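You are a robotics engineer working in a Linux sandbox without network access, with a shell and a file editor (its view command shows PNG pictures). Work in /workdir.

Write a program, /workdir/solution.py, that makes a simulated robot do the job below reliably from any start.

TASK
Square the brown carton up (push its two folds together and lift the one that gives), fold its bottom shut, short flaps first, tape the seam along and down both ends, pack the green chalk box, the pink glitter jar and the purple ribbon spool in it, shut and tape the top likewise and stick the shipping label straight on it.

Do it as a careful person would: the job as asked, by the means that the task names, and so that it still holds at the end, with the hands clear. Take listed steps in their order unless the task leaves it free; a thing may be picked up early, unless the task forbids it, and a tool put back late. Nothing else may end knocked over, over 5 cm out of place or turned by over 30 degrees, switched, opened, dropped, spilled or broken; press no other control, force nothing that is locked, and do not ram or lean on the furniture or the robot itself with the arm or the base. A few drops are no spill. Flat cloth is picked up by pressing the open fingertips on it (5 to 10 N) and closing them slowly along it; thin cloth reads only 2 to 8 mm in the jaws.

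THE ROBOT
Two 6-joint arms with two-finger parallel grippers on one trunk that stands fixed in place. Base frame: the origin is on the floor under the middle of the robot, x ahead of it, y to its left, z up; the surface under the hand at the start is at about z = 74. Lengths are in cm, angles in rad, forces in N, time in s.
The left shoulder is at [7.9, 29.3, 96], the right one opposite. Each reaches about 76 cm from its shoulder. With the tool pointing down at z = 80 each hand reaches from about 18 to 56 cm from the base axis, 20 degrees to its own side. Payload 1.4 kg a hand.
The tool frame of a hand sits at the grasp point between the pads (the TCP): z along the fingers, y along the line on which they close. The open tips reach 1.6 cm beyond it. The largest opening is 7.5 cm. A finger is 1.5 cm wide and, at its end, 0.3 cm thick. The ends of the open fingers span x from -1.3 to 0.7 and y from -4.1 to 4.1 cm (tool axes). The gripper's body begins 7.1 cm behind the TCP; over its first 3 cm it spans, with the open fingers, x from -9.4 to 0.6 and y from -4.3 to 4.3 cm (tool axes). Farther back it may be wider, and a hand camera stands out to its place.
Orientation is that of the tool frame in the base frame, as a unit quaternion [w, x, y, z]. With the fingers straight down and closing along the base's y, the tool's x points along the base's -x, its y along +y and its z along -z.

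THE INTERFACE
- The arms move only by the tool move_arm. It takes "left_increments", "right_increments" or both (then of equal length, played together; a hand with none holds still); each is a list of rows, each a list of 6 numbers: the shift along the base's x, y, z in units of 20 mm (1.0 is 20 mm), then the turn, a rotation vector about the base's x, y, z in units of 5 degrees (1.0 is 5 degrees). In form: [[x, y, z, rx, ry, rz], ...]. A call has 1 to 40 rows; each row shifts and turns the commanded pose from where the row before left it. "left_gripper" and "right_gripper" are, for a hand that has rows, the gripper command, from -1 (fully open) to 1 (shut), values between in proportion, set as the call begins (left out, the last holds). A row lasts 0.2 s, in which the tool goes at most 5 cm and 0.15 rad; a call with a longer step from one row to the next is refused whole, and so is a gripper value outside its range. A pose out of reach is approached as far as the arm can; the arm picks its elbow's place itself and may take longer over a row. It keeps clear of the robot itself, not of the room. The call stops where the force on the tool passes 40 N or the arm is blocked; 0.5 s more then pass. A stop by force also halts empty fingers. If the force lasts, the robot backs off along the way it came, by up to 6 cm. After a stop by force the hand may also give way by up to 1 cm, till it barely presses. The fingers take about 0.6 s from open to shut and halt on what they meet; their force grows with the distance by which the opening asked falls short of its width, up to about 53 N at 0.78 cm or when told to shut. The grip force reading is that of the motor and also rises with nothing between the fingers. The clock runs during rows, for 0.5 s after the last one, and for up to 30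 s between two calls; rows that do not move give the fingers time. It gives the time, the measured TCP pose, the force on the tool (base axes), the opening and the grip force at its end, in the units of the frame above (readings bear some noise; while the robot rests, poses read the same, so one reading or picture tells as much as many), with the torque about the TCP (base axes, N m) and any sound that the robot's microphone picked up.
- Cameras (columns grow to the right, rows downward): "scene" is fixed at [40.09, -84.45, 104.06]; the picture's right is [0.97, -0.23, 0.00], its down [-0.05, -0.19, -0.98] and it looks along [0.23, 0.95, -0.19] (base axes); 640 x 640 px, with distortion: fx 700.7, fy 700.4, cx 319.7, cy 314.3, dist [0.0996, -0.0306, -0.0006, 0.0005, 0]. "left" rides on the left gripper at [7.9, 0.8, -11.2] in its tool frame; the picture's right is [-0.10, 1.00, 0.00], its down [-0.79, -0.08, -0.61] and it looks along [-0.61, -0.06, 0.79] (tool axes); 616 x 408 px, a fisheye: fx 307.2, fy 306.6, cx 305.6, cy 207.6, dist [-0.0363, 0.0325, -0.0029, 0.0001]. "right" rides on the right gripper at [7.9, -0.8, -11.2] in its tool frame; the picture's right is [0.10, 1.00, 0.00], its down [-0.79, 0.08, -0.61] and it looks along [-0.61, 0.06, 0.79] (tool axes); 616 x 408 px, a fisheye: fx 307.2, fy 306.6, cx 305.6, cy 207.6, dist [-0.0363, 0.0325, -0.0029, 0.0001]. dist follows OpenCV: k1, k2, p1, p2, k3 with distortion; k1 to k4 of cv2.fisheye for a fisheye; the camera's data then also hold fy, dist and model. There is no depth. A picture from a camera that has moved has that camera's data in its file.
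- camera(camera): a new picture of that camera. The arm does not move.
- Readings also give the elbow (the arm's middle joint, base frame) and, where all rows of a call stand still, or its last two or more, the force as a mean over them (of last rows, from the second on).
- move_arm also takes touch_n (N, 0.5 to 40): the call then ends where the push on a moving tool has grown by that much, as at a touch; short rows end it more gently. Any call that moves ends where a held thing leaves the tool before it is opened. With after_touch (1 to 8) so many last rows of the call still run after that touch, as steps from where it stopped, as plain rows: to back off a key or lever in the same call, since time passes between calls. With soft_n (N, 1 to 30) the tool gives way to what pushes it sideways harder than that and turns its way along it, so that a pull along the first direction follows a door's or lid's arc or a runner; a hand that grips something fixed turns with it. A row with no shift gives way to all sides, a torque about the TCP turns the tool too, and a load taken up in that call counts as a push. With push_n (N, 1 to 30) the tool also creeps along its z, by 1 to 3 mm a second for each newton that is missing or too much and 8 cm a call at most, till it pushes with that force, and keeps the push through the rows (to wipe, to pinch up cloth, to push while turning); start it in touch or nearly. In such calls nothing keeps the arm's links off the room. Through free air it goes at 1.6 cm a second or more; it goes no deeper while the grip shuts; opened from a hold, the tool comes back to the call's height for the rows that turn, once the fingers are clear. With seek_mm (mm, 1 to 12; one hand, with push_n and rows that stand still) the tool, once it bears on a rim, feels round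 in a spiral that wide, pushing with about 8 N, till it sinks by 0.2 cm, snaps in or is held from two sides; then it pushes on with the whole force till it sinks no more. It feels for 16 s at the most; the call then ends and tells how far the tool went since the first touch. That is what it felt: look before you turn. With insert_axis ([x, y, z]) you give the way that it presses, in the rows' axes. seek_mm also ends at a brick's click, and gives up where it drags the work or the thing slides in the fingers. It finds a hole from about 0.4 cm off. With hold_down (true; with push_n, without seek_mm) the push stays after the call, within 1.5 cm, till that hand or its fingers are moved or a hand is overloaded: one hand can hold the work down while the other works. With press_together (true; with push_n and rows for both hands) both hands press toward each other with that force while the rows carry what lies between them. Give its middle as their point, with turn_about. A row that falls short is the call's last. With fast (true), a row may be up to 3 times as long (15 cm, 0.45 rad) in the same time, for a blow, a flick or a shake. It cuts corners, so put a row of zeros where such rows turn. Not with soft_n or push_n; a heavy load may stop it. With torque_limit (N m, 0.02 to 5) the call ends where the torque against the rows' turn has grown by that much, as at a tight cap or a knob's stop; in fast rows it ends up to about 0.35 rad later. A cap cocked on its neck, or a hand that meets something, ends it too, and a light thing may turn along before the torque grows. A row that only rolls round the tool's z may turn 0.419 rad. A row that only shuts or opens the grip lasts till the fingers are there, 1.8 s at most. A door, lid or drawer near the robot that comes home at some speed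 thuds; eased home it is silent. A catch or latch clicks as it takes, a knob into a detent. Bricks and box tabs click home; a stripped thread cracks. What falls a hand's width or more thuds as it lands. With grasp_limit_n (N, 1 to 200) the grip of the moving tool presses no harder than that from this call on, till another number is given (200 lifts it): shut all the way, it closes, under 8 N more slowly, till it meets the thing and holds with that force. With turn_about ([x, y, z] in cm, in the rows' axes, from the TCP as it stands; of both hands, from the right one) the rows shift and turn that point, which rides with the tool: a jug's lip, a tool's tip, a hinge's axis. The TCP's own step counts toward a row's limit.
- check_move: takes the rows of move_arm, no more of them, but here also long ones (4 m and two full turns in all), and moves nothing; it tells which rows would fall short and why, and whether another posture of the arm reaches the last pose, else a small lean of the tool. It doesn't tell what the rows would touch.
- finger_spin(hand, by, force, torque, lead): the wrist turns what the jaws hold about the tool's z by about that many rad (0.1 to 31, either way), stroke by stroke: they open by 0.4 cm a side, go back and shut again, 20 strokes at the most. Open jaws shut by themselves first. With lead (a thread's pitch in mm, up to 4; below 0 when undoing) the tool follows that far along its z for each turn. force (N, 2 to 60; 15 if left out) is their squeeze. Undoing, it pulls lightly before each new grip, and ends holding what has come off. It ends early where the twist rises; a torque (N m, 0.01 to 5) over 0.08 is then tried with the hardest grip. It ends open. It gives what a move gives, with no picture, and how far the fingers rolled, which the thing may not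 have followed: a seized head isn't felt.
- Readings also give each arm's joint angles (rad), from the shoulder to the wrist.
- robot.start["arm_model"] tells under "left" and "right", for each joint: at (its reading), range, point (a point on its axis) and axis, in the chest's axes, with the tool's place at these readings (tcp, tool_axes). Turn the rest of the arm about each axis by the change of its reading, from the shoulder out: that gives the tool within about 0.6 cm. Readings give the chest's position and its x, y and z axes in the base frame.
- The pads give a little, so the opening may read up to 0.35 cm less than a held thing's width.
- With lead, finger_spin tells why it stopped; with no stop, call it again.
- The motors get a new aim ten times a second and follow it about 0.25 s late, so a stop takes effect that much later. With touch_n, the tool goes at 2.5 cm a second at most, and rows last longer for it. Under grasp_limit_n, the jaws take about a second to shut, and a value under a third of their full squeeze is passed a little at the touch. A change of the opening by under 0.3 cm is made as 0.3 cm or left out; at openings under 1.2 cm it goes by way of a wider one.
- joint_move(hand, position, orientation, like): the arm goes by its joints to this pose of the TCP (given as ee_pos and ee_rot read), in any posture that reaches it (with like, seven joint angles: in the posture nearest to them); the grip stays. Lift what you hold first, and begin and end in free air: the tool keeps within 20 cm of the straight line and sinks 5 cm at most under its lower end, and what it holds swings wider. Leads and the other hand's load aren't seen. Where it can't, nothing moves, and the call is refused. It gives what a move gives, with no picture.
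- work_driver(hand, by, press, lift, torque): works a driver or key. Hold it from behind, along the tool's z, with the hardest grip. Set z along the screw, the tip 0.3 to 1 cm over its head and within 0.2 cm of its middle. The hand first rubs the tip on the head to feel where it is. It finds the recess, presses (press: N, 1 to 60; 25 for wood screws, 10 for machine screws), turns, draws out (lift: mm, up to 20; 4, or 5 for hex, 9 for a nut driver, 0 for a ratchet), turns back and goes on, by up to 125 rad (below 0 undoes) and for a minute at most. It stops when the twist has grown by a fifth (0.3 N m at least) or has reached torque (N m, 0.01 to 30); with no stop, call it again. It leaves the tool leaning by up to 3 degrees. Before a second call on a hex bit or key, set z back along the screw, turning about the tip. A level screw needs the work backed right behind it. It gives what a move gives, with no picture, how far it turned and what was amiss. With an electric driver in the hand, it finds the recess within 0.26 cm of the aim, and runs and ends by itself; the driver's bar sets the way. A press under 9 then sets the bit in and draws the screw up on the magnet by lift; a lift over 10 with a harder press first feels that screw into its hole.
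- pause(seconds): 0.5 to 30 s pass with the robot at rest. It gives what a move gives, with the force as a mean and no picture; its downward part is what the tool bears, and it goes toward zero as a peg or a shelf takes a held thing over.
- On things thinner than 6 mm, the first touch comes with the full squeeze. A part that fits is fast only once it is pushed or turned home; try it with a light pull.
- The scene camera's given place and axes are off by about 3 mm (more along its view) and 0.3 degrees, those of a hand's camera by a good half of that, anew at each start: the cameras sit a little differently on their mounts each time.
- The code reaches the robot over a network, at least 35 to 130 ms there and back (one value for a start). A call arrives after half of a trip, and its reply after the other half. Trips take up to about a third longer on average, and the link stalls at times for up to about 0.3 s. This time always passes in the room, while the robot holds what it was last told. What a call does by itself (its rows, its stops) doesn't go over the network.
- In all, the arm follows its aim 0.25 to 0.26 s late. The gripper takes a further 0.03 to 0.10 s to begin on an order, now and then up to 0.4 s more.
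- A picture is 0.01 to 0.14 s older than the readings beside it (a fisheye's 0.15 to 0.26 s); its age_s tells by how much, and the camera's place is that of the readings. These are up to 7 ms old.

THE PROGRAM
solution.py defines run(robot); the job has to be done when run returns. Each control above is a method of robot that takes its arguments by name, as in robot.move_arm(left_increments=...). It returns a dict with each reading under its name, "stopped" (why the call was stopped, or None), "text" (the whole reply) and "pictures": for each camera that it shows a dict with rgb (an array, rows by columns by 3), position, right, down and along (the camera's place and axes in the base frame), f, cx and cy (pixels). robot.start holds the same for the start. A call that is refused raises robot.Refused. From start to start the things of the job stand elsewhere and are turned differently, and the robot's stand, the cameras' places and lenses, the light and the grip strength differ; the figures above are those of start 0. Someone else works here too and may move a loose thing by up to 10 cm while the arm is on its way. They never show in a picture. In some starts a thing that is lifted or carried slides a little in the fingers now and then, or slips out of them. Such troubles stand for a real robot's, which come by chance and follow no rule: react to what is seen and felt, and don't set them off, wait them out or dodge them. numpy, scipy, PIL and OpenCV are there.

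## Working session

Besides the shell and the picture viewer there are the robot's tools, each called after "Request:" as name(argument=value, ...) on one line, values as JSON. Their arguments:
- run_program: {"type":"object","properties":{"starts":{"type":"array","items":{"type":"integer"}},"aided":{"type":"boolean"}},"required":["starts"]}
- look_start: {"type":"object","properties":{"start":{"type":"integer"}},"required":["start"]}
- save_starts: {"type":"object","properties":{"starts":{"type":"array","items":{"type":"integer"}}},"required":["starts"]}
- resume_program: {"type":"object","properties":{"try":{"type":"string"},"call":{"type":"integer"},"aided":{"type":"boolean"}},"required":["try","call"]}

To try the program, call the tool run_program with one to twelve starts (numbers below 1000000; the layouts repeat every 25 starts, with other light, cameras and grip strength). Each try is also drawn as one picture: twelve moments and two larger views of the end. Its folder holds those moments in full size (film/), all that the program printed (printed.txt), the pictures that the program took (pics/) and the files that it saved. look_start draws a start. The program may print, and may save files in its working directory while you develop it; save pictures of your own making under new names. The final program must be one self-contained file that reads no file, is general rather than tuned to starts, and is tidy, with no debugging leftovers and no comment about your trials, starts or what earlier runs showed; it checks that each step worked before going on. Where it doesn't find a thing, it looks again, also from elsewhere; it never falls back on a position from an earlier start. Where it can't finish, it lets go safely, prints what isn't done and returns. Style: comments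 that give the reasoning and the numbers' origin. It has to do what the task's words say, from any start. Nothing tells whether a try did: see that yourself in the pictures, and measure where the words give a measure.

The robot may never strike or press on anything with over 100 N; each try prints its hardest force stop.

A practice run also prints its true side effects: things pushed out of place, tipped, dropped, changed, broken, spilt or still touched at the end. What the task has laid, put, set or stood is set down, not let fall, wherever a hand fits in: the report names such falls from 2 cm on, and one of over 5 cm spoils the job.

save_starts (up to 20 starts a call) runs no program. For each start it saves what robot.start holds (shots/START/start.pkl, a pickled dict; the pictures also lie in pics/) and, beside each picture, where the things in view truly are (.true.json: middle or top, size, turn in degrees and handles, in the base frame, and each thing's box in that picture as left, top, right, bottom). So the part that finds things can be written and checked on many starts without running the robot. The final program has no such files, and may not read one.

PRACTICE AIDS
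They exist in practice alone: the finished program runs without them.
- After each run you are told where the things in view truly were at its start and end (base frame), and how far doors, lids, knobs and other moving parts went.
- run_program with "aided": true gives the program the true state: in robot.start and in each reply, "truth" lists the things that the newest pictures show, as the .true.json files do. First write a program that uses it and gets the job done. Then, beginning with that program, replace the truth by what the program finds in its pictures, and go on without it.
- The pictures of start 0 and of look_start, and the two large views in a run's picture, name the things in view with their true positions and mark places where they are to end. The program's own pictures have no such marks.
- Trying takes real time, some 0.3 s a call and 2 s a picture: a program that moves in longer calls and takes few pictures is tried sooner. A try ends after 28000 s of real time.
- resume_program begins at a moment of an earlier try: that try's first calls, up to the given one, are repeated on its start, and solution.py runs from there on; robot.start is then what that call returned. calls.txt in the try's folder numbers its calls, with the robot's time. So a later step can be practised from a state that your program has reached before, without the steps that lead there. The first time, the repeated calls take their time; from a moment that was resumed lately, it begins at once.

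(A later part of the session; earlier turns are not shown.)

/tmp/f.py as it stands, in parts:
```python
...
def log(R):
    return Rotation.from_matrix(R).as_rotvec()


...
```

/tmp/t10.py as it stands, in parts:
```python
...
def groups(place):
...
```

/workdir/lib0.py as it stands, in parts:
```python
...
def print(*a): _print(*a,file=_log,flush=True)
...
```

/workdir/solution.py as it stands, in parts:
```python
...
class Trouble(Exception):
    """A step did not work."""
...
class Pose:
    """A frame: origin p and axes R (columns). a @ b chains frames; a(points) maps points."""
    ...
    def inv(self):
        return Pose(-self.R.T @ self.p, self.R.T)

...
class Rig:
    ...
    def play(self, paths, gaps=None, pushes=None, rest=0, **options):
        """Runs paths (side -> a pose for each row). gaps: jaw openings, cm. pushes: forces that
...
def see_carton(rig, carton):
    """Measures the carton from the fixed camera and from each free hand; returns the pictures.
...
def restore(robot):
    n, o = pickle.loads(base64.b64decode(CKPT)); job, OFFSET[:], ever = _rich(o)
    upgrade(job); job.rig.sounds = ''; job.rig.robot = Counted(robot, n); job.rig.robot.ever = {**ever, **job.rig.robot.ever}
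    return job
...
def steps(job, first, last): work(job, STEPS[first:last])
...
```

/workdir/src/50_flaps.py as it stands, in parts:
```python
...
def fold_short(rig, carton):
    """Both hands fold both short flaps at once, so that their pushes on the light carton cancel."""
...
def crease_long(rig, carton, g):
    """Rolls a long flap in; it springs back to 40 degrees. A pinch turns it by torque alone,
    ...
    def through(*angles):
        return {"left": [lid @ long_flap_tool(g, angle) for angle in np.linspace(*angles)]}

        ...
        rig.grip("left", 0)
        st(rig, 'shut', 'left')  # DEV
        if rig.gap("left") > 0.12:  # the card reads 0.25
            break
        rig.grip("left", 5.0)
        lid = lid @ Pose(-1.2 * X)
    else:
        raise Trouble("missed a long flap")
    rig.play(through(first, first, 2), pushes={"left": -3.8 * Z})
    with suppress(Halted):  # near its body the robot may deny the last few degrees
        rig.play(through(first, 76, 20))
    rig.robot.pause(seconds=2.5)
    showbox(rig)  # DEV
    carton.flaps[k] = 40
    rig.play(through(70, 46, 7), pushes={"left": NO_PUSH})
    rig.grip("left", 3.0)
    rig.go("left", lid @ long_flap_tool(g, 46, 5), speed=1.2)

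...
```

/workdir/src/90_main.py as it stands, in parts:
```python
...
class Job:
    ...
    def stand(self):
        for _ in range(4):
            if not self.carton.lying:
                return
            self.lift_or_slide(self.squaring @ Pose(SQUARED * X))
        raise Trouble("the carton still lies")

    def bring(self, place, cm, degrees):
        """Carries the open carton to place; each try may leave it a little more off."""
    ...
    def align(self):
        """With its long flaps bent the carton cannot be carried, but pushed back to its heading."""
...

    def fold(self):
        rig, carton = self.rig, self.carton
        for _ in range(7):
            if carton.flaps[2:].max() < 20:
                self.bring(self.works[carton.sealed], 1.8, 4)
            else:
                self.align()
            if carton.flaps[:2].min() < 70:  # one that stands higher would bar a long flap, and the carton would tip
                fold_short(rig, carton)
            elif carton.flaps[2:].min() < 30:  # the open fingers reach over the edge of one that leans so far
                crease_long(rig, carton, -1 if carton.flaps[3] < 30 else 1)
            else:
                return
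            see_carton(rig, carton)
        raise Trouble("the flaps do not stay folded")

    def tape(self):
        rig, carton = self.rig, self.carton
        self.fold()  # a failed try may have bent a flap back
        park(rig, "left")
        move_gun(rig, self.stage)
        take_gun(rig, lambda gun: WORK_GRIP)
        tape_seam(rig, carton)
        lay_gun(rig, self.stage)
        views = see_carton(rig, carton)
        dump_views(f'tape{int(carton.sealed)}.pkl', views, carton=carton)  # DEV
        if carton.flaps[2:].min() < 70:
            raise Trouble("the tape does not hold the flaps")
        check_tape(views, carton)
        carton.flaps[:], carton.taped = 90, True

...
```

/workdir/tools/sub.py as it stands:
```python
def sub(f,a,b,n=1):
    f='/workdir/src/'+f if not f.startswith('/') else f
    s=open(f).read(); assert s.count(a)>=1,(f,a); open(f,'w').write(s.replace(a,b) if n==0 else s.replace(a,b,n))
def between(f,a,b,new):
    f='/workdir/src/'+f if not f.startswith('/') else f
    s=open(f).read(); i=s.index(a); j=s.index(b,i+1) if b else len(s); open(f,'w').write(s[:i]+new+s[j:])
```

```bash
cd /workdir; tail -80 runs/132_start212/log.txt | cut -c1-260; cat exp.py
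```

```text
      wall 94.0 B 0,0,0,0 T 0,-,0,0
#198 arc 91 l tip 49.0 -7.1 74.2 lag 0.6 -0.3 1.0 (-1 -1 0) F (0 1 6) g 0.0
#198 arc 91 r tip 45.4 -26.5 87.0 lag 0.1 -0.1 -0.5 (-2 0 1) F (1 -1 8) g 3.56
      wall 100.7 B 0,0,0,0 T 0,-,1,0
#199 arc 102 l tip 49.0 -7.1 74.3 lag 0.6 -0.3 1.1 (-1 -1 0) F (0 1 4) g 0.0
#199 arc 102 r tip 45.4 -23.9 86.3 lag -0.3 -0.1 -0.8 (-1 0 1) F (4 -4 6) g 3.56
      wall 113.2 B 0,0,0,0 T 0,-,1,0
#202 arc 124 l tip 49.8 1.4 82.7 lag 0.2 0.3 -0.5 (1 0 0) F (4 0 -2) g 0.0
#202 arc 124 r tip 45.8 -20.0 83.2 lag -0.7 -1.1 -1.9 (-4 3 -1) F (0 -3 5) g 3.53
      wall 135.0 B 0,0,0,0 T 0,-,1,0
#204 arc 85 l tip 49.8 1.5 82.8 lag 0.2 0.4 -0.4 (1 0 0) F (2 -1 -1) g 0.0
#204 arc 85 r tip 44.9 -28.7 87.5 lag -0.0 0.1 0.1 (0 0 0) F (-4 3 -1) g 3.53
      wall 92.5 B 0,0,0,0 T 0,-,1,0
  #210 SEE 47.3 -17.0 77.5 L sh -2 (0 0 0 0) q 0.95 | err 0.1 0.1 0.1 -1 wall 92.3 B 0,0,0,0 T 0,0,-,0
CKPT 3 210 414.7
===== 3 stand it up
  stand 23 90 left [135, 1]
#215 shut l tip 40.1 -17.0 91.2 lag 0.3 -0.5 0.8 (-1 -2 0) F (1 0 -2) g 0.25
  #225 SEE 43.9 -13.2 136.9 S sh 2 (0 0 0 0) q 0.94 | err 0.1 0.1 0.0 -1 wall 86.5 B 0,0,0,-1 T 0,0,1,1
CKPT 4 225 446.1
===== 4 fold its bottom
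  confirm [-0.   0.1 -0.5] 0.95 0.95
  #238 SEE 46.7 -13.6 136.3 S sh 3 (0 0 0 0) q 0.95 | err 0.2 0.1 0.0 -2 wall 86.4 B 0,0,0,-1 T 0,-,0,1
  confirm [-0.1  0.2 -0.4] 0.97 0.96
#246 astride l tip 38.9 -6.6 97.6 lag -0.0 -0.0 -0.2 (0 0 0) F (0 -2 2) g 5.96
#246 astride r tip 54.7 -21.0 96.4 lag 0.2 -0.1 0.1 (0 0 0) F (8 0 2) g 5.96
  #248 9 behind ['0.4 0.1', '0.1 0.1'] X ['0.0 0.1', '0.0 0.2']  l(6 r5.0 y0.2) r(5 r5.3 y-0.0) box 46.6 -13.7 86.1 yaw 135 z (0 0 -10) wall 86.8 B 9,10,0,-1 T 0,0,0,-
  #249 17 behind ['0.4 0.3', '0.1 0.3'] X ['0.0 0.4', '0.0 0.5']  l(12 r5.1 y0.2) r(12 r5.3 y0.1) box 46.6 -13.8 86.1 yaw 135 z (0 0 -10) wall 87.7 B 15,17,0,-1 T 0,0,1,-
  #250 26 behind ['1.2 0.1', '0.1 -0.3'] X ['0.8 0.5', '0.0 0.2']  l(20 r4.3 y0.0) r(27 r5.3 y0.2) box 46.6 -13.9 86.1 yaw 134 z (0 0 -10) wall 88.3 B 25,33,0,-1 T 0,0,1,-
  #251 35 behind ['1.1 0.1', '0.2 0.0'] X ['1.6 0.6', '0.0 0.2']  l(30 r4.3 y0.1) r(33 r5.2 y0.3) box 46.7 -14.0 86.1 yaw 134 z (0 0 -10) wall 89.7 B 34,40,0,-1 T 0,0,1,-
  #252 45 behind ['1.1 -0.2', '0.3 0.3'] X ['2.0 0.4', '0.0 0.6']  l(43 r4.3 y0.1) r(39 r5.1 y0.3) box 46.7 -14.1 86.1 yaw 134 z (0 0 -10) wall 89.8 B 50,47,0,-1 T 0,0,1,-
  #253 58 behind ['0.9 -0.2', '0.6 -0.2'] X ['2.0 0.2', '0.2 0.3']  l(57 r4.5 y0.0) r(58 r4.8 y0.5) box 46.9 -14.3 86.1 yaw 134 z (0 0 -10) wall 92.0 B 64,66,0,-1 T 0,0,1,-
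  #254 75 behind ['-0.2 0.6', '1.3 0.2'] X ['1.2 0.9', '1.1 0.6']  l(67 r5.6 y0.5) r(68 r4.2 y-0.2) box 47.8 -15.1 86.1 yaw 140 z (0 0 -10) wall 92.7 B 67,78,0,-1 T 0,0,0,-
  #255 105 behind ['-0.4 0.9', '0.8 -0.6'] X ['0.0 2.0', '1.5 -0.1']  l(94 r6.0 y0.4) r(109 r4.5 y-0.0) box 48.2 -15.4 86.1 yaw 141 z (0 0 -10) wall 92.6 B 117,106,-2,-1 T 0,0,0,-
  ERR 256 left [-0.004, 0.052, 0.052, 0.126] fold_short
  #256 105 behind ['-0.4 0.8', '0.7 -0.7'] X ['0.0 2.9', '1.7 -0.9']  l(95 r5.9 y0.4) r(110 r4.7 y0.1) box 48.2 -15.4 86.1 yaw 141 z (0 0 -10) wall 92.6 B 120,106,-2,-1 T 0,0,0,-
  ERR 257 left [-0.004, 0.06, 0.05, 0.17] fold_short
  #257 138 behind ['0.6 2.1', '-0.8 0.1'] X ['0.1 4.0', '0.2 -0.8']  l(112 r5.4 y0.4) r(135 r6.2 y0.6) box 48.1 -15.4 86.2 yaw 141 z (0 0 -10) wall 92.9 B 143,118,-1,-1 T 0,0,0,-
  ERR 258 left [-0.005, 0.059, 0.053, 0.166] fold_short
  #258 138 behind ['0.6 2.1', '-0.8 0.1'] X ['0.2 4.0', '0.0 -0.7']  l(112 r5.4 y0.4) r(136 r6.3 y0.6) box 48.1 -15.4 86.2 yaw 141 z (0 0 -10) wall 92.8 B 143,118,-1,-1 T 0,0,0,-
  ERR 259 left [-0.004, 0.06, 0.052, 0.166] fold_short
  #259 138 behind ['0.6 2.1', '-0.8 0.1'] X ['0.3 4.0', '0.0 -0.6']  l(112 r5.4 y0.4) r(135 r6.3 y0.6) box 48.1 -15.4 86.2 yaw 141 z (0 0 -10) wall 92.9 B 143,118,-1,-1 T 0,0,0,-
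  #267 SEE 47.7 -15.3 145.7 S sh 0 (90 90 0 -5) q 0.95 | err -0.0 0.3 0.0 0 wall 87.9 B 86,70,-2,-1 T 0,-,0,1
  confirm [-0.2 -0.1 -0.3] 0.97 0.97
  #280 SEE 46.8 -13.7 136.0 S sh 2 (90 90 0 0) q 0.94 | err 0.1 0.1 0.0 -1 wall 87.2 B 86,70,0,-1 T 0,-,0,1
#285 shut l tip 46.5 -3.7 96.1 lag -0.0 -0.1 -0.2 (0 0 0) F (-3 3 1) g 0.25
  #288  box 54.2 -6.4 82.0 yaw 136 z (7 7 -1) wall 92.6 B 85,69,0,-6 T 1,0,4,0
  #296 SEE 50.1 -8.4 123.8 S sh -10 (90 90 85 65) q 0.84 | err 1.7 -4.1 -4.7 3 wall 89.1 B 85,69,0,-6 T 1,-,1,0
  #305 SEE 53.2 -5.0 27.8 S sh 3 (90 90 85 90) q 0.81 | err 1.4 1.1 -4.7 -75 wall 88.5 B 85,69,0,-5 T 1,0,-,0
  !! margin 306 right -0.45 [0.9 1.4 0.2 2.  2.4 2.2]
  catch up 307 right False [ 5.3  7.7 -1.6] [ 16.8 -10.7   7.1]
  !! margin 307 right -0.45 [0.9 1.4 0.2 2.  2.4 2.2]
  STOP 308 row 1 (row 1: joint 6 at its end (1 is at the shoulder); short by 1.7 cm and 0.07 rad)
TROUBLE row 1 (row 1: joint 6 at its end (1 is at the shoulder); short by 1.7 cm and 0.07 rad) ['align:nudge(self.rig, self.carton, np.clip(tur', 'nudge:travel(rig, "right", tool(3), gap=0)', 'travel:return rig.catch_up(side)', 'catch_up:self.play({side: [arm.
  #315 SEE 53.5 -4.9 29.7 S sh 6 (90 90 85 90) q 0.81 | err 1.2 1.2 -4.7 -77 wall 88.5 B 85,69,0,-5 T 1,-,1,0
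  !! margin 316 right -0.38 [0.9 1.4 0.3 1.9 2.4 2.2]
  ERR 317 right [0.003, 0.081, -0.138, 0.069] travel
  catch up 317 right False [ 4.7  6.4 -1.1] [ 14.7 -10.2   5.1]
  !! margin 317 right -0.38 [0.9 1.4 0.3 1.9 2.4 2.2]
  STOP 318 row 1 (row 1: joint 4, 6 at its end (1 is at the shoulder); short by 0.9 cm and 0.035 rad)
TROUBLE row 1 (row 1: joint 4, 6 at its end (1 is at the shoulder); short by 0.9 cm and 0.035 rad) ['align:nudge(self.rig, self.carton, np.clip(tur', 'nudge:travel(rig, "right", tool(3), gap=0)', 'travel:return rig.catch_up(side)', 'catch_up:self.play({side: [
  !! margin 318 right -0.0 [0.9 1.3 0.4 1.5 2.4 2.1]
  !! margin 319 right 0.0 [0.9 1.3 0.4 1.5 2.4 2.1]
  #325 SEE 53.5 -4.8 28.0 S sh 6 (90 90 85 90) q 0.81 | err 1.1 1.1 -4.7 -75 wall 88.5 B 85,69,0,-5 T 1,-,1,0
  !! margin 326 right -0.44 [0.9 1.4 0.2 2.  2.4 2.2]
  ERR 327 right [0.004, 0.073, -0.136, 0.074] travel
  catch up 327 right False [ 5.3  7.4 -1.7] [ 16.4 -10.6   6.7]
  !! margin 327 right -0.44 [0.9 1.4 0.2 2.  2.4 2.2]
  STOP 328 row 1 (row 1: joint 4, 6 at its end (1 is at the shoulder); short by 1.8 cm and 0.07 rad)
TROUBLE row 1 (row 1: joint 4, 6 at its end (1 is at the shoulder); short by 1.8 cm and 0.07 rad) ['align:nudge(self.rig, self.carton, np.clip(tur', 'nudge:travel(rig, "right", tool(3), gap=0)', 'travel:return rig.catch_up(side)', 'catch_up:self.play({side: [a
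  !! margin 328 right 0.01 [0.9 1.4 0.3 1.5 2.4 2. ]
  !! margin 329 right 0.01 [0.9 0.8 0.4 1.5 2.4 2. ]
  #335 SEE 53.4 -4.9 28.5 S sh 7 (90 90 85 90) q 0.81 | err 1.2 1.1 -4.7 -75 wall 88.5 B 85,69,0,-5 T 1,-,1,0
  !! margin 336 right -0.43 [0.9 1.4 0.2 2.  2.4 2.2]
  catch up 337 right False [ 5.1  7.4 -1.4] [ 16.4 -11.    6.4]
  !! margin 337 right -0.43 [0.9 1.4 0.2 2.  2.4 2.2]
  STOP 338 row 1 (row 1: joint 6 at its end (1 is at the shoulder); short by 1.9 cm and 0.087 rad)
TROUBLE row 1 (row 1: joint 6 at its end (1 is at the shoulder); short by 1.9 cm and 0.087 rad) ['align:nudge(self.rig, self.carton, np.clip(tur', 'nudge:travel(rig, "right", tool(3), gap=0)', 'travel:return rig.catch_up(side)', 'catch_up:self.play({side: [arm
  !! margin 338 right 0.01 [0.9 1.3 0.5 1.4 2.4 2. ]
  !! margin 339 right 0.01 [0.9 0.8 0.5 1.4 2.4 2. ]
def experiment(robot):
    job=Job(Rig(Counted(robot))); steps(job,0,5)
```

```bash
cd /workdir; cat src/40_box.py; cat tools/sub.py; cat build.py
```

```text
# ---------------------------------------------------------------- moving the carton

# Side, splay and flip, as for pinch; in all of them the wide side of the palm is clear of the carton.
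FLAP_PINCHES = ([("left", splay, 1) for splay in (120, 130, 135)] + [("right", splay, -1) for splay in (55, 85, 105)]
                + [("right", splay, 1) for splay in (80, 100, 120)])


def pinch(pitch, splay, flip):
    """Tool pose, about the lying carton's middle, that pinches the upper long flap halfway along,
    the fingers pitch degrees off the flap's plane and splay degrees off the crease."""
    lean = vec(0, -cosd(pitch), -sind(pitch))
    return Pose(vec(0, CREASE, 7.15) - 3.5 * lean,
                axes(X * cosd(splay) + lean * sind(splay), y=flip * np.cross(lean, X)))


def standing_way(rig, carton, place):
    """How a hand takes the lying carton by a flap and stands it on its far end at place: the side
    and the tool's poses, or None. No wrist can turn all of the quarter turn, so the flap bends a
    little at the start. Hanging from it, the carton sags by some 16 degrees; it lands on its near
    edge and is tipped upright over that, which takes the hand farther."""
    lying, foot = carton.middle(), HALF[2] if carton.sealed else OPEN_HALF
    stood, sag = place @ Pose(R=rot(X, 90)) + foot * Z, (foot + CREASE + 3.5) * sind(16) * place.R[:, 1]
    corners = np.array([(0, y, z) for y in (-foot, OPEN_HALF) for z in (-HALF[1], HALF[1])])

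    def tilted(angle):
        return stood.turned(rot(place.R[:, 0], angle - 90), place(HALF[1] * Y))

    def fits(side, pose):
        return (rig.margin(side, pose) > 0.06
                and from_trunk(arm_balls(side, inverse(side, pose)[0], hand_balls(6))[:-8]) > 1.0)

    options = []
    for side, *grasp in FLAP_PINCHES:
        low = next((p for p in range(20, 50, 3)
                    if all(fits(side, lying @ pinch(p, *grasp) + (back * lying.R[:, 1] - 1.8 * Z))
                           for back in (0, 7))), 0)
        high = next((p for p in range(90, 60, -2) if fits(side, tilted(p) @ pinch(0, *grasp) + (sag + 4 * Z))
                     and fits(side, stood @ pinch(p - 90, *grasp) + 4 * Z)), 0)
        if low and high:
            options.append((2 * high - low, low, high, side, grasp))
    for _, low, high, side, grasp in sorted(options, reverse=True):
        first, level, lift = lying @ pinch(low, *grasp), (0.6 - 3.5 * sind(low)) * Z, []
        for t in np.linspace(0, 1, 21)[1:]:
            pose = lying.toward(tilted(high) + sag, t)
            pose += (TABLE + 4.0 * min(1, 2 * t) - pose(corners)[:, 2].min()) * Z
            lift.append(pose @ pinch(low * max(0, 1 - 1.5 * t) ** 1.5, *grasp))
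        if all(rig.margin(side, pose) > 0.02 for pose in lift):
            note("  stand", low, high, side, grasp)  # DEV
            return side, [first + (7 * lying.R[:, 1] + level), first + level, first + Z, *lift,
                          tilted(high) @ pinch(0, *grasp), stood @ pinch(high - 90, *grasp)]
    return None


def stand_up(rig, carton, place, side, poses):
    before, around, shut, *lift, on_edge, stood = poses
    park(rig, OTHER[side])
    travel(rig, side, before, gap=6.0)
    confirm(rig, carton)
    rig.go(side, around, speed=1.2)
    rig.go(side, shut, speed=0.6, gap=0, rest=1)
    st(rig, 'shut', side)  # DEV
    carton.expect(place=place, lying=False)
    rig.play({side: lift})
    rig.go(side, on_edge, stood, speed=0.7)
    rig.grip(side, 4)
    rig.shift(side, -2 * stood.R[:, 2], speed=1)
    rise(rig, side, 7, speed=1.2)


def flap_grips(height):
    """Pinches, in the standing carton's frame, of the near long flap whose crease is at that height."""
    return [Pose((x, 7.15, height + FLAP - 2.3), aslant(bearing, lean))
            for lean in (0, 10, -10, 20, -20) for x in (0, -4, 4) for bearing in (0, 180)]


def carry_carton(rig, carton, goal):
    """Pinches the near long flap of the open carton and takes the carton toward goal, as far as the
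    wrist can turn, with its far edge just trailing on the table."""
    park(rig, "left")
    for part in (1, 0.6, 0.35):
        way = [carton.place.toward(goal, t) for t in np.linspace(0, part, 16)]
        score, grip = max(((min(0.8, ease(rig, "right", [pose @ grip for pose in way[::5]], 5, ["carton"])), grip)
                           for grip in flap_grips(carton.lid().p[2] - TABLE)), key=lambda option: option[0])
        if score > 0.3:
            break
    else:
        raise Trouble("the right hand cannot reach the carton's flap")
    travel(rig, "right", eased(rig, "right", way[0] @ grip + 6 * Z), gap=5.0)
    confirm(rig, carton)
    rig.go("right", way[0] @ grip, speed=1.2)
    rig.grip("right", 0)
    carton.expect(place=way[-1])
    rig.play({"right": [pose @ grip + 0.8 * Z for pose in way] + [way[-1] @ grip]})
    rig.grip("right", 4.0)
    rise(rig, "right", 6)


def nudge(rig, carton, turn):
    """Turns the standing carton by that angle, with a fingertip on its near wall 9 cm from the middle.
    Its radius of gyration being 7.3 cm, it pivots about a point 6 cm to the other side."""
    def tool(out):
        return carton.place @ tip_at(vec(-9 * np.sign(turn), HALF[1] + out, 8), aslant(90, 50))

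    park(rig, "left")
    travel(rig, "right", tool(3), gap=0)
    rig.go("right", tool(-15 * sind(abs(turn))), speed=0.5, rest=1)
    rig.go("right", tool(3))
    carton.expect(place=carton.place.turned(rot(Z, turn), carton.place(6 * np.sign(turn) * X)))


def pivot_grip(side, lying, out=0.0):
    """Tool pose, about a point of an end wall, that touches it with one corner of one fingertip;
    the finger's edges stand off by some 20 degrees, or a crease would catch on them."""
    splay, pitch, roll, tip = ((72, 30, 30, (0.7, -2.3, 1.6)) if side == "right" else
                               (29, 120, 148, (-1.3, -2.3, 1.6)) if lying else (29, 90, 212, (-1.3, 2.3, 1.6)))
    inward = -SIDES[side] * X
    fingers = inward * cosd(splay) - (Y * cosd(pitch) + Z * sind(pitch)) * sind(splay)
    return tip_at(-(HALF[0] + out) * inward, axes(fingers, x=inward) @ rot(Z, roll), vec(*tip))


def turning_way(carton, goal):
    """Where the line between the two pivots is as the carton is taken, lifted and set down at goal.
    The pivots lie to the robot's side of its middle, so that its weight turns it."""
    hold, foot = (vec(3.4, 0), -HALF[[2, 1]]) if carton.lying else (vec(4.5, -0.5), -vec(HALF[1], OPEN_HALF))
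    first = carton.middle() @ Pose((0, *hold))
    high = TABLE + np.hypot(*(hold - foot)) + 1.2
    last = goal @ Pose((0, -hold[1], hold[0] - foot[0] - 0.3))
    return first, first + (high - first.p[2]) * Z, last + (high - last.p[2]) * Z, last


def quarter_turn(rig, carton, goal):
    """Lifts the carton between two fingertips set on its end walls: it swings a quarter turn,
    top away from the robot, and is set down so. Two fingers a side would bind and slip."""
    (first, high, over, last), lying = turning_way(carton, goal), carton.lying

    def carry(*legs, squeeze, rest=0):
        paths = {side: [rig.aim(side)] for side in SIDES}
        for pose, speed in legs:
            ends = {side: pose @ pivot_grip(side, lying, -0.3) for side in SIDES}
            count = int(np.linalg.norm(ends["left"].p - paths["left"][-1].p) / speed) + 3
            for side, path in paths.items():
                path += [path[-1].toward(ends[side], (k + 1) / count) for k in range(count)]
        rig.play({side: path[1:] for side, path in paths.items()}, rest=rest,
                 pushes={side: squeeze * (0.08 * Z - g * pose.R[:, 0]) for side, g in SIDES.items()})
        showpivots(rig, pose)  # DEV

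    for side in SIDES:
        travel(rig, side, first @ pivot_grip(side, lying, 3), gap=4.0)
    confirm(rig, carton)
    carry((first, 0.5), squeeze=0)
    carry((first, 0.5), squeeze=6)
    carton.expect(place=goal, lying=not lying, flaps=np.zeros(4), taped=False, sealed=True)
    carry((high, 0.4), squeeze=6, rest=4)
    # At 6 N the left wrist is near its limit. The swing is over, so the squeeze can ease off.
    carry((over, 0.8), (last, 0.4), squeeze=4.5)
    carry((last, 0.5), squeeze=0)
    rig.play({side: rig.line(side, last @ pivot_grip(side, lying, 3), speed=0.7) for side in SIDES})
def sub(f,a,b,n=1):
    f='/workdir/src/'+f if not f.startswith('/') else f
    s=open(f).read(); assert s.count(a)>=1,(f,a); open(f,'w').write(s.replace(a,b) if n==0 else s.replace(a,b,n))
def between(f,a,b,new):
    f='/workdir/src/'+f if not f.startswith('/') else f
    s=open(f).read(); i=s.index(a); j=s.index(b,i+1) if b else len(s); open(f,'w').write(s[:i]+new+s[j:])
#!/usr/bin/env python3
"""build.py [exp file] [run folder:checkpoint name]  -> solution.py (dev build)"""
import sys,glob,base64,pickle,os
os.chdir('/workdir')
exp=sys.argv[1] if len(sys.argv)>1 else 'exp.py'
s=''.join(open(f).read() for f in sorted(glob.glob('src/[0-9]*.py')))+open('src/dev.py').read()
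ck='None'
if len(sys.argv)>2:
    run,name=sys.argv[2].split(':'); d=sorted(glob.glob(f'runs/{run}*'),key=len)[0]; raw=open(f'{d}/ckpt_{name}.pkl','rb').read()
    ck=repr(base64.b64encode(raw).decode()); print('resume',os.path.basename(d),'call',pickle.loads(raw)[0])
s+=f'CKPT={ck}\n'+open(exp).read()
compile(s,'solution.py','exec'); open('solution.py','w').write(s)
```

```bash
cd /workdir; cat > /tmp/e.py <<'EOF'
exec(open('/workdir/tools/sub.py').read())
between('90_main.py','    def fold(self):','    def tape(self):','''    def fold(self):
        rig, carton, slid = self.rig, self.carton, 0
        for _ in range(8):
            self.stand()
            if carton.flaps[2:].max() < 20:
                self.bring(self.works[carton.sealed], 1.8, 4)
            else:
                self.align()
            # A short flap that stands too high would bar a long one. It hardly shows against the card,
            # but lacks 10 degrees for each cm that the carton has slid along its seam as it was folded.
            if carton.flaps[:2].min() < 70 or slid > SLID:
                before, new = carton.place, carton.flaps[:2].min() < 70
                fold_short(rig, carton)
                see_carton(rig, carton)
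                slid = new * abs(before.inv()(carton.place.p)[0])
            elif carton.flaps[2:].min() < 30:  # the open fingers reach over the edge of one that leans so far
                crease_long(rig, carton, -1 if carton.flaps[3] < 30 else 1)
                see_carton(rig, carton)
            else:
                return
        raise Trouble("the flaps do not stay folded")

''')
sub('90_main.py','slid > SLID','slid > 1.2')
sub('50_flaps.py','''    rig.play(through(first, first, 2), pushes={"left": -3.8 * Z})
''','''    if g < 0:  # should the flap be barred, the whole carton turns with it and comes to lie
        carton.was = copy(carton)
        vars(carton.was).update(place=carton.place @ Pose(-10 * Y), lying=True, flaps=np.array([60.0, 60, 0, 0]))
    rig.play(through(first, first, 2), pushes={"left": -3.8 * Z})
''')
EOF
python3 /tmp/e.py; sed -i 's/slid > 1.2/slid > 99/' src/90_main.py
cat > exp.py <<'EOF'
def experiment(robot):
    job=restore(robot); steps(job,4,5)
EOF
./build.py exp.py 132_start212:4; sed -i 's/slid > 99/slid > 1.2/' src/90_main.py; grep -n "slid >" solution.py | cut -c1-200
```

```text
resume 132_start212 call 225
2701:            if carton.flaps[:2].min() < 70 or slid > 99:
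```

Request:
resume_program(try="132_start212", call=225, aided=true)

```text
start 212: the program ran to its end; ended at 725 s after 141 calls; force stops 0; side effects: none; picture: runs/133_start212/film.png
truly, at the start (base frame, cm): brown carton middle [51.9, -13.6, 74.2], turned -72.0 degrees; green chalk box middle [41.7, 4.7, 75.2], turned 95.0 degrees; brown carton inside top [47.7, -14.9, 81.3], turned -72.0 degrees; pink glitter jar middle [57.4, 10.4, 75.8], turned 72.0 degrees; purple ribbon spool middle [50.0, 10.2, 75.4], turned -180.0 degrees; shipping label middle [65.9, 15.2, 81.5], turned -79.0 degrees; brown carton left bottom flap middle [43.2, -13.3, 74.8], turned to 0.0 degrees (shut 90.0, open 0.0); brown carton front bottom flap middle [43.7, -16.2, 74.2], turned to 0.0 degrees (shut 90.0, open 0.0); brown carton left wall middle [51.0, -10.7, 74.8], turned to 2.0 degrees (shut 90.0, open 0.0); brown carton back bottom flap middle [48.1, -29.5, 75.1], turned to 0.0 degrees (shut 90.0, open 0.0); brown carton right bottom flap middle [49.4, -32.3, 74.4], turned to -0.0 degrees (shut 90.0, open 0.0); brown carton back wall middle [56.3, -26.8, 75.1], turned to 178.0 degrees (shut 90.0, open 0.0); brown carton left top flap middle [58.8, -8.1, 74.8], turned to 0.0 degrees (shut 90.0, open 0.0); brown carton right wall middle [57.2, -29.7, 74.4], turned to 2.0 degrees (shut 90.0, open 0.0); brown carton front top flap middle [60.1, -10.9, 74.2], turned to 0.0 degrees (shut 90.0, open 0.0); label feeder middle [69.2, 15.9, 77.7], turned -79.0 degrees
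truly, at the end (base frame, cm): brown carton middle [41.2, -19.4, 86.1], turned -40.0 degrees; green chalk box middle [37.5, 31.5, 75.2], turned 79.0 degrees; brown carton inside top [45.7, -13.9, 90.6], turned -40.0 degrees; pink glitter jar middle [36.0, 21.6, 75.8], turned 71.0 degrees; purple ribbon spool middle [46.1, 29.3, 75.4], turned -120.0 degrees; shipping label middle [65.9, 15.2, 81.5], turned -79.0 degrees; brown carton front bottom flap middle [41.1, -19.5, 94.8], turned to -1.3 degrees (shut 90.0, open 0.0); brown carton front top flap middle [41.2, -19.3, 77.5], turned to 1.4 degrees (shut 90.0, open 0.0); brown carton right bottom flap middle [53.2, -20.0, 94.3], turned to 13.3 degrees (shut 90.0, open 0.0); brown carton right wall middle [53.8, -20.6, 86.1], turned to 87.2 degrees (shut 90.0, open 0.0)
truly, parts that move: brown carton left bottom flap turns from 90 (shut) to 0 (open) degrees: 0 at the start, 0 to 145.9 on the way, 91.2 at the end; brown carton front bottom flap turns from 90 (shut) to 0 (open) degrees: 0 at the start, -2.5 to 0.7 on the way, -1.3 at the end; brown carton left wall turns from 90 (shut) to 0 (open) degrees: 2 at the start, 2 to 135 on the way, 87.2 at the end; brown carton back bottom flap turns from 90 (shut) to 0 (open) degrees: 0 at the start, -10.9 to 3.2 on the way, -2.3 at the end; brown carton right bottom flap turns from 90 (shut) to 0 (open) degrees: -0 at the start, -1.6 to 74.9 on the way, 13.3 at the end; brown carton back wall turns from 90 (shut) to 0 (open) degrees: 178 at the start, 45 to 178 on the way, 92.8 at the end; brown carton left top flap turns from 90 (shut) to 0 (open) degrees: 0 at the start, 0 to 0 on the way, -0 at the end; brown carton right wall turns from 90 (shut) to 0 (open) degrees: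 2 at the start, 2 to 135 on the way, 87.2 at the end
Could not fold its bottom: a finger has landed on a flap
Could not fold its bottom: a finger has landed on a flap
Could not fold its bottom: a finger has landed on a flap
Could not fold its bottom: a finger has landed on a flap
Not done: fold its bottom
```

```bash
cd /workdir; cut -c1-250 runs/133_start212/log.txt; grep -n "slid" src/90_main.py
```

```text
  confirm [-0.1  0.1 -0.6] 0.95 0.95
  #238 SEE 46.8 -13.4 136.3 S sh 2 (0 0 0 0) q 0.94 | err 0.2 0.2 0.0 -1 wall 86.5 B 0,0,0,-1 T 0,-,0,1
  confirm [-0.2  0.2 -1.2] 0.97 0.96
#243 astride l tip 39.1 -6.4 97.7 lag -0.0 0.1 -0.1 (0 0 0) F (0 0 3) g 5.96
#243 astride r tip 54.4 -20.7 95.9 lag -0.1 -0.0 -0.5 (0 0 0) F (6 1 2) g 5.96
  #245 9 behind ['0.4 0.1', '0.4 -0.0'] X ['0.0 0.2', '0.0 -0.1']  l(5 r5.0 y0.2) r(7 r5.0 y0.1) box 46.6 -13.5 86.1 yaw 135 z (0 0 -10) wall 89.1 B 10,10,0,-1 T 0,0,0,-
  #246 17 behind ['0.4 0.2', '0.4 0.2'] X ['0.0 0.5', '0.0 0.2']  l(12 r5.0 y0.3) r(13 r5.1 y0.0) box 46.6 -13.6 86.1 yaw 135 z (0 0 -10) wall 89.3 B 17,16,0,-1 T 0,0,0,-
  #247 26 behind ['0.7 0.1', '0.4 -0.3'] X ['0.3 0.6', '0.0 -0.2']  l(21 r4.7 y0.2) r(27 r5.0 y0.4) box 46.5 -13.6 86.1 yaw 134 z (0 0 -10) wall 90.2 B 28,30,0,-1 T 0,0,1,-
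  #248 35 behind ['0.8 -0.1', '0.4 -0.4'] X ['0.6 0.5', '0.0 -0.6']  l(33 r4.7 y0.3) r(37 r5.0 y0.3) box 46.5 -13.6 86.1 yaw 134 z (0 0 -10) wall 90.2 B 42,41,0,-1 T 0,0,1,-
  #249 45 behind ['0.8 -0.2', '0.4 0.1'] X ['0.9 0.2', '0.0 -0.6']  l(44 r4.6 y0.3) r(42 r5.0 y0.3) box 46.5 -13.6 86.1 yaw 134 z (0 0 -10) wall 90.2 B 54,46,0,-1 T 0,0,1,-
  #250 58 behind ['0.5 0.0', '0.8 0.0'] X ['1.0 0.2', '0.4 -0.6']  l(55 r4.9 y0.1) r(55 r4.6 y0.3) box 46.9 -13.9 86.1 yaw 135 z (0 0 -10) wall 93.1 B 62,61,0,-1 T 0,0,1,-
  #251 75 behind ['0.1 0.5', '1.7 1.4'] X ['0.5 0.8', '1.7 1.1']  l(67 r5.3 y0.9) r(50 r4.1 y-0.7) box 47.7 -14.5 86.1 yaw 142 z (0 0 -10) wall 93.0 B 71,62,0,-1 T 0,0,0,-
  #252 75 behind ['0.1 0.5', '1.7 1.2'] X ['0.0 1.4', '2.0 2.6']  l(67 r5.3 y1.0) r(52 r4.0 y-0.6) box 47.7 -14.5 86.1 yaw 143 z (0 0 -10) wall 92.9 B 71,65,0,-1 T 0,0,0,-
  #253 75 behind ['0.1 0.4', '-0.5 -1.3'] X ['0.0 1.9', '0.9 1.1']  l(68 r5.3 y1.1) r(86 r6.0 y0.3) box 47.7 -14.6 86.1 yaw 143 z (0 0 -10) wall 92.3 B 73,75,1,-1 T 0,-,0,3
  #254 105 behind ['-0.1 0.9', '-1.0 -1.1'] X ['0.0 3.0', '0.0 -0.2']  l(94 r5.6 y0.7) r(113 r6.5 y1.2) box 48.5 -14.7 86.1 yaw 145 z (0 0 -10) wall 92.6 B 118,42,-2,-2 T 0,-,0,2
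  ERR 255 left [-0.005, 0.059, 0.038, 0.136] fold_short
  #255 138 behind ['0.8 0.8', '0.7 -0.9'] X ['0.3 3.9', '0.2 -1.2']  l(125 r4.8 y0.3) r(146 r4.7 y-0.4) box 47.7 -13.6 86.2 yaw 144 z (0 0 -10) wall 85.3 B 146,-1,-1,-2 T 0,0,-2,-
  #263 SEE 45.2 -14.0 144.9 S sh 1 (90 90 0 0) q 0.93 | err 0.0 0.1 0.0 -1 wall 87.2 B 92,13,-2,-2 T 0,-,0,1
  confirm [-0.1 -0.1  0.1] 0.96 0.96
  #276 SEE 46.7 -13.4 136.5 S sh 2 (90 10 0 0) q 0.95 | err 0.1 0.1 0.0 -1 wall 87.4 B 88,13,0,-2 T 0,-,0,1
  confirm [-0.1  0.1 -0.4] 0.97 0.97
#281 astride l tip 43.8 -10.2 94.3 lag 0.4 -1.1 1.2 (-3 -1 0) F (2 -2 8) g 5.94
#281 astride r tip 54.2 -20.3 95.9 lag -0.1 0.2 -0.4 (0 0 0) F (5 0 1) g 5.96
TROUBLE a finger has landed on a flap ['fold_short:raise Trouble("a finger has landed on a ']
  #296 SEE 45.5 -13.3 138.1 S sh 1 (90 10 -5 -5) q 0.94 | err 0.0 0.3 0.0 -1 wall 87.2 B 91,13,-1,-2 T 0,0,2,-
  confirm [-0.1  0.  -0.3] 0.96 0.96
#300 astride l tip 42.3 -10.0 94.2 lag 0.3 -0.9 1.1 (-3 -1 0) F (0 -2 5) g 5.99
#300 astride r tip 53.2 -20.1 96.0 lag -0.1 0.1 -0.4 (0 0 0) F (6 -1 2) g 5.96
TROUBLE a finger has landed on a flap ['fold_short:raise Trouble("a finger has landed on a ']
  #316 SEE 44.5 -13.4 141.6 S sh 1 (90 10 -5 -5) q 0.94 | err 0.1 0.3 0.0 -1 wall 87.2 B 91,13,-1,-2 T 0,0,1,-
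  confirm [-0.1 -0.  -0.3] 0.96 0.95
  #329 SEE 46.7 -13.3 136.3 S sh 2 (90 10 0 0) q 0.95 | err 0.1 0.2 0.0 -1 wall 87.2 B 88,13,0,-2 T 0,-,1,2
  confirm [-0.1  0.1 -0.5] 0.97 0.97
#337 astride l tip 43.8 -9.9 94.4 lag 0.5 -0.9 1.4 (-2 -2 0) F (2 -1 6) g 5.99
#337 astride r tip 54.3 -20.3 96.2 lag 0.0 0.1 -0.1 (0 0 0) F (5 0 2) g 5.96
TROUBLE a finger has landed on a flap ['fold_short:raise Trouble("a finger has landed on a ']
  #352 SEE 46.0 -13.2 138.0 S sh 1 (90 10 0 0) q 0.94 | err 0.0 0.3 0.0 -1 wall 87.3 B 88,13,-1,-2 T 0,0,2,-
  confirm [-0.1  0.   0.1] 0.97 0.97
#356 astride l tip 42.9 -10.0 94.3 lag 0.4 -1.0 1.3 (-2 -2 0) F (-2 2 4) g 5.96
#356 astride r tip 53.7 -20.1 96.0 lag -0.1 0.0 -0.3 (0 1 0) F (5 0 1) g 5.96
TROUBLE a finger has landed on a flap ['fold_short:raise Trouble("a finger has landed on a ']
41:                least = 0.1 if alike(now, self.squaring, 0.8, 3) else 0.4  # sliding gets it no nearer than that
46:                raise Trouble("the flat carton does not slide into place")
50:    def lift_or_slide(self, home):
51:        """Stands the lying carton up by a flap; where no hand can do that, slides it toward home."""
66:            self.lift_or_slide(self.squaring @ Pose(SQUARED * X))
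88:        rig, carton, slid = self.rig, self.carton, 0
96:            # but lacks 10 degrees for each cm that the carton has slid along its seam as it was folded.
97:            if carton.flaps[:2].min() < 70 or slid > 1.2:
101:                slid = new * abs(before.inv()(carton.place.p)[0])
131:                self.lift_or_slide(halfway)
```

View /workdir/runs/133_start212/film.png

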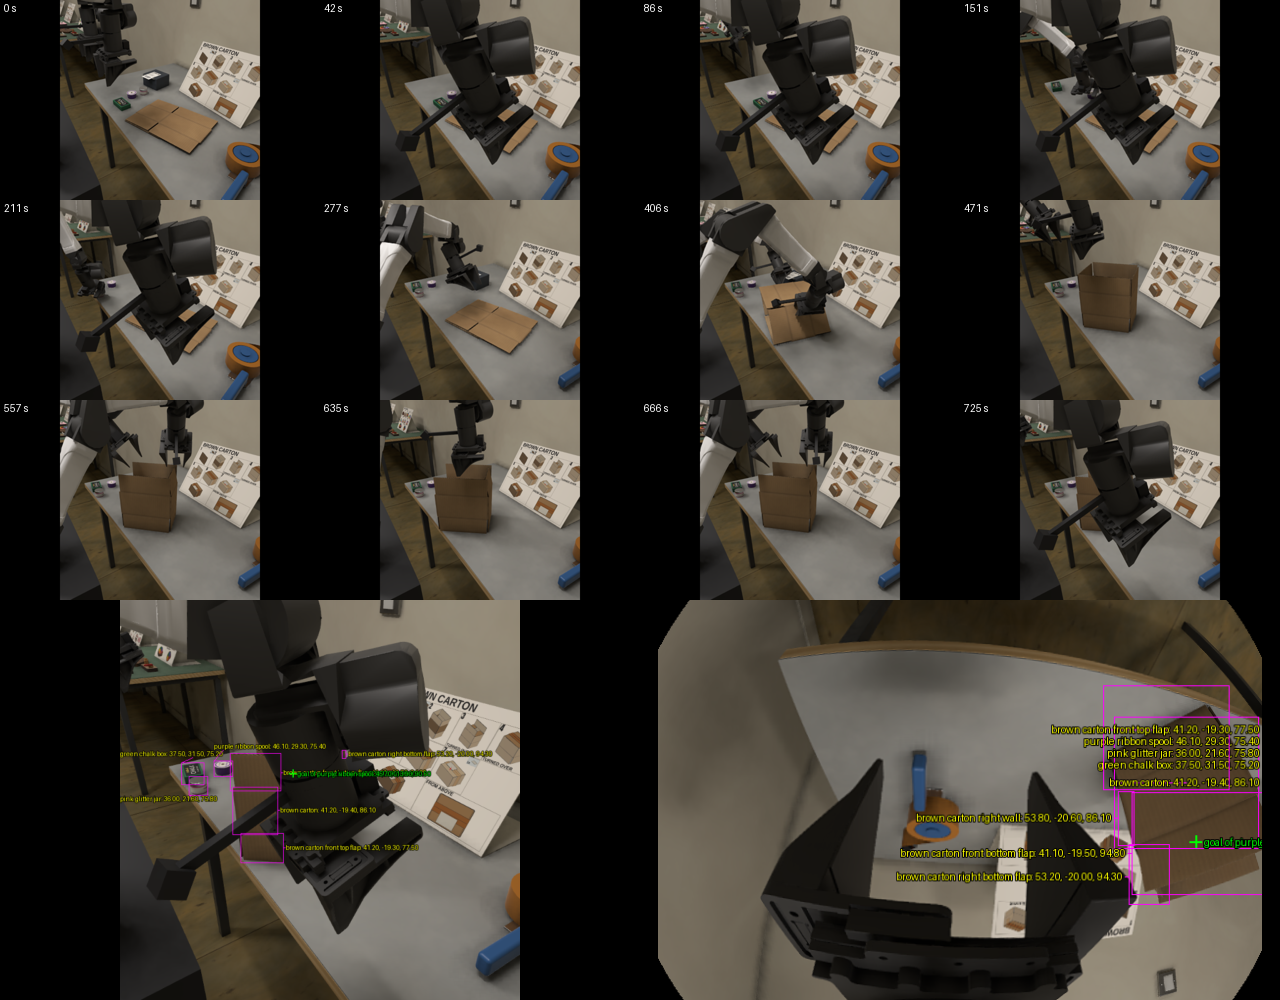

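```bash
cd /workdir; rm -f view/a.png; python3 - <<'EOF'
import re,glob
import numpy as np
rows=[]
for f in sorted(glob.glob('runs/1[12][0-9]_*/log.txt')+glob.glob('runs/13*_*/log.txt')):
    L=open(f).read().split('\n'); cur={}
    for l in L:
        m=re.match(r"\s+#(\d+) (\d+) behind \['(\S+) (\S+)', '(\S+) (\S+)'\].* l\((\S+) r(\S+) y(\S+)\) r\((\S+) r(\S+) y(\S+)\) box (\S+) (\S+) (\S+) yaw (\S+)",l)
        if m:
            g=int(m[2]); v=list(map(float,m.groups()[2:]))
            if g==9: cur={}
            if g not in cur: cur[g]=v
            if g==105 and 58 in cur and 75 in cur and cur.get('d') is None:
                cur['d']=1
                a,b,c=cur[58],cur[75],cur[105]
                rows.append((f.split('/')[1], int(f.split('start')[1].split('/')[0])%25, 'B' if a[12]>83 else 'T', b[2],b[3],b[0],b[1], b[9]-a[9], b[6]-a[6], np.hypot(b[10]-a[10],b[11]-a[11]), (b[13]-a[13]+90)%180-90,(c[13]-b[13]+90)%180-90))
print(len(rows))
print('run layout end | R along, across | L along, across | dy R, dy L | slide, dyaw 58-75, 75-105')
for r in sorted(rows,key=lambda r:-r[3])[:22]: print(r[0],r[1],r[2],*['%.1f'%x for x in r[3:]])
A=np.array([r[3:] for r in rows]); print('median',np.median(A,0).round(2),'sd',A.std(0).round(2))
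EOF
sed -n 1,75p src/15_room.py
```

```text
61
run layout end | R along, across | L along, across | dy R, dy L | slide, dyaw 58-75, 75-105
133_start212 12 B 1.7 1.4 0.1 0.5 -1.0 0.8 1.0 7.0 3.0
132_start212 12 B 1.3 0.2 -0.2 0.6 -0.7 0.5 1.2 6.0 1.0
113_start177 2 B 0.9 -0.4 0.1 0.9 0.0 -0.1 0.5 1.0 0.0
110_start163 13 B 0.8 -0.1 0.2 0.8 0.0 0.1 0.5 1.0 0.0
110_start164 14 B 0.8 -0.3 0.3 0.4 -0.1 -0.1 0.4 0.0 0.0
127_start167 17 B 0.8 -0.0 -0.0 0.4 0.0 -0.1 0.6 1.0 0.0
127_start167 17 T 0.8 0.1 0.2 0.4 -0.2 0.2 0.9 2.0 0.0
127_start175 0 B 0.8 -0.0 0.4 0.2 -0.1 -0.1 0.5 1.0 -1.0
113_start182 7 B 0.7 -0.4 0.1 0.5 0.0 -0.1 0.2 0.0 0.0
113_start193 18 T 0.7 0.2 0.1 0.3 -0.1 0.3 0.4 2.0 0.0
115_start211 11 B 0.7 -0.4 0.4 0.2 0.0 0.1 0.2 1.0 0.0
127_start166 16 B 0.7 -0.2 -0.1 0.9 -0.1 -0.2 0.4 1.0 -1.0
127_start211 11 B 0.7 0.0 0.5 0.1 -0.1 0.2 0.4 1.0 0.0
113_start175 0 B 0.6 -0.3 0.1 0.5 -0.2 -0.1 0.6 1.0 0.0
113_start193 18 B 0.6 -0.1 0.4 0.4 -0.1 0.0 0.3 0.0 0.0
110_start162 12 B 0.5 -0.1 -0.1 0.5 0.0 -0.2 0.1 0.0 0.0
110_start172 22 T 0.5 -0.2 -0.5 0.6 0.0 -0.1 0.1 0.0 -1.0
113_start181 6 B 0.5 -0.3 -0.0 0.8 0.0 -0.2 0.4 1.0 -1.0
113_start182 7 T 0.5 -0.1 -0.0 0.4 -0.1 -0.1 0.0 0.0 0.0
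113_start184 9 B 0.5 -0.2 -0.1 0.6 -0.1 -0.1 0.1 0.0 0.0
113_start184 9 T 0.5 -0.2 0.2 0.5 -0.1 -0.1 0.1 0.0 0.0
127_start166 16 T 0.5 0.1 -0.0 0.6 -0.1 0.1 0.3 2.0 0.0
median [ 0.4   0.    0.    0.4  -0.1  -0.1   0.14  0.    0.  ] sd [0.34 0.27 0.3  0.2  0.16 0.18 0.27 1.29 0.61]


# ---------------------------------------------------------------- keeping clear
# Arms are clouds of balls (x, y, z, radius), measured on pictures of one hand taken by the
# other; everything else is a block: a pose and half sizes.

PALM_BALLS = np.array([(x, y, -7.4, 1.9) for x in (-0.8, -4.3, -7.8) for y in (-2.9, 0, 2.9)]
                      + [(-4.4, 0, z, 3.1) for z in (-10.5, -13.5, -16.5)]
                      + [(-7.5, 0, -10, 2.0), (1, 0, -12.5, 1), (3.5, 0, -12.5, 1), (6, 0, -12.5, 1),
                         (8.7, 0, -12.2, 2.0)])
FINGER_BALLS = np.array([(0.2, 0.1, 1.1, 0.5), (-0.8, 0.1, 1.1, 0.5), (-0.1, 0.3, -0.3, 0.85), (-1.5, 0.3, -0.3, 0.85),
                         (-0.4, 0.7, -2.2, 1.2), (-2.6, 0.7, -2.2, 1.2), (-0.6, 1.2, -5, 1.5), (-3, 1.2, -4.7, 1.5),
                         (-5.6, 1.2, -5.3, 1.5), (-8.1, 1.2, -6, 1.5)])
# The slab that carries both arms, with the margin that the robot keeps from it, their turrets and the table.
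FIXED = {"stand": (Pose((2, 0, 86.5)), vec(12.7, 42, 3.5)), "table": (Pose((60, 0, TABLE - 20)), vec(40, 99, 20)),
         **{side + " turret": (Pose((7, 30 * g, 95)), vec(7, 7, 7)) for side, g in SIDES.items()}}


def hand_balls(gap):
    finger = FINGER_BALLS + (0, gap / 2, 0, 0)
    return np.vstack([finger, finger * (1, -1, 1, 1), PALM_BALLS])


def placed(pose, balls):
    return np.column_stack([pose(balls[:, :3]), balls[:, 3]])


def arm_balls(side, q, hand):
    """The hand's balls (tool frame), placed, then 4 of the wrist, 6 of the forearm and 4 of the upper
    arm. These are fitted to where check_move says that the arms would meet."""
    pose, (_, shoulder, elbow, wrist, hub, _), directions = chain(side, q)
    motor, end = hub + 6 * SIDES[side] * directions[4], wrist + 2 * unit(np.cross(wrist - elbow, directions[2]))
    links = np.vstack([motor, np.linspace(hub, wrist, 3), np.linspace(end, elbow, 7)[1:],
                       np.linspace(elbow, shoulder, 6)[1:-1]])
    return np.vstack([placed(pose, hand), np.column_stack([links, [3.7, 3.8, 4.4, 5.2] + [3.8] * 10])])


def to_block(balls, pose, half):
    beyond = np.abs((balls[:, :3] - pose.p) @ pose.R) - half
    return (np.linalg.norm(np.maximum(beyond, 0), axis=1) + np.minimum(beyond.max(1), 0) - balls[:, 3]).min()


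def to_balls(a, b):
    return (cdist(a[:, :3], b[:, :3]) - a[:, 3:] - b[:, 3]).min()


def from_trunk(balls):
    return min(to_block(balls, *block) for name, block in FIXED.items() if name != "table")


def clearances(rig, side, gap=None, ignore=()):
    """A function of the joint angles: the distances from that arm to the other and to each block."""
    def balls(side, gap):
        return np.vstack([hand_balls(max(rig.gap(side), gap or 0)), rig.arms[side].held])

    other = OTHER[side]
    hand, there = balls(side, gap), arm_balls(other, inverse(other, rig.aim(other))[0], balls(other, 0))
    blocks = [block for name, block in {**FIXED, **rig.room}.items() if name not in ignore]
    if "other arm" in ignore:
        there = there[-1:]

    def distances(q):
        here = arm_balls(side, q, hand)
        # The wrist stays well ahead of the turret's axis and of the robot: else the posture flips.
        wrist = here[len(hand) + 1:len(hand) + 4, :2] - (6, 30 * SIDES[side])
        ahead = min((wrist @ (np.cos(q[0]), -SIDES[side] * np.sin(q[0]))).min() - 9, wrist[0, 0])
        arms = min(to_balls(here, there), to_balls(here[:len(hand)], here[-4:])) - 1
        return np.array([ahead, arms] + [to_block(here[:-4], *block) for block in blocks])

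    return distances


def route(distances, first, last, raised, berth):
    """Joint angles to pass on a free way: straight, else over the top by way of the raised
    postures (one list for each end), else where two random trees meet."""
```

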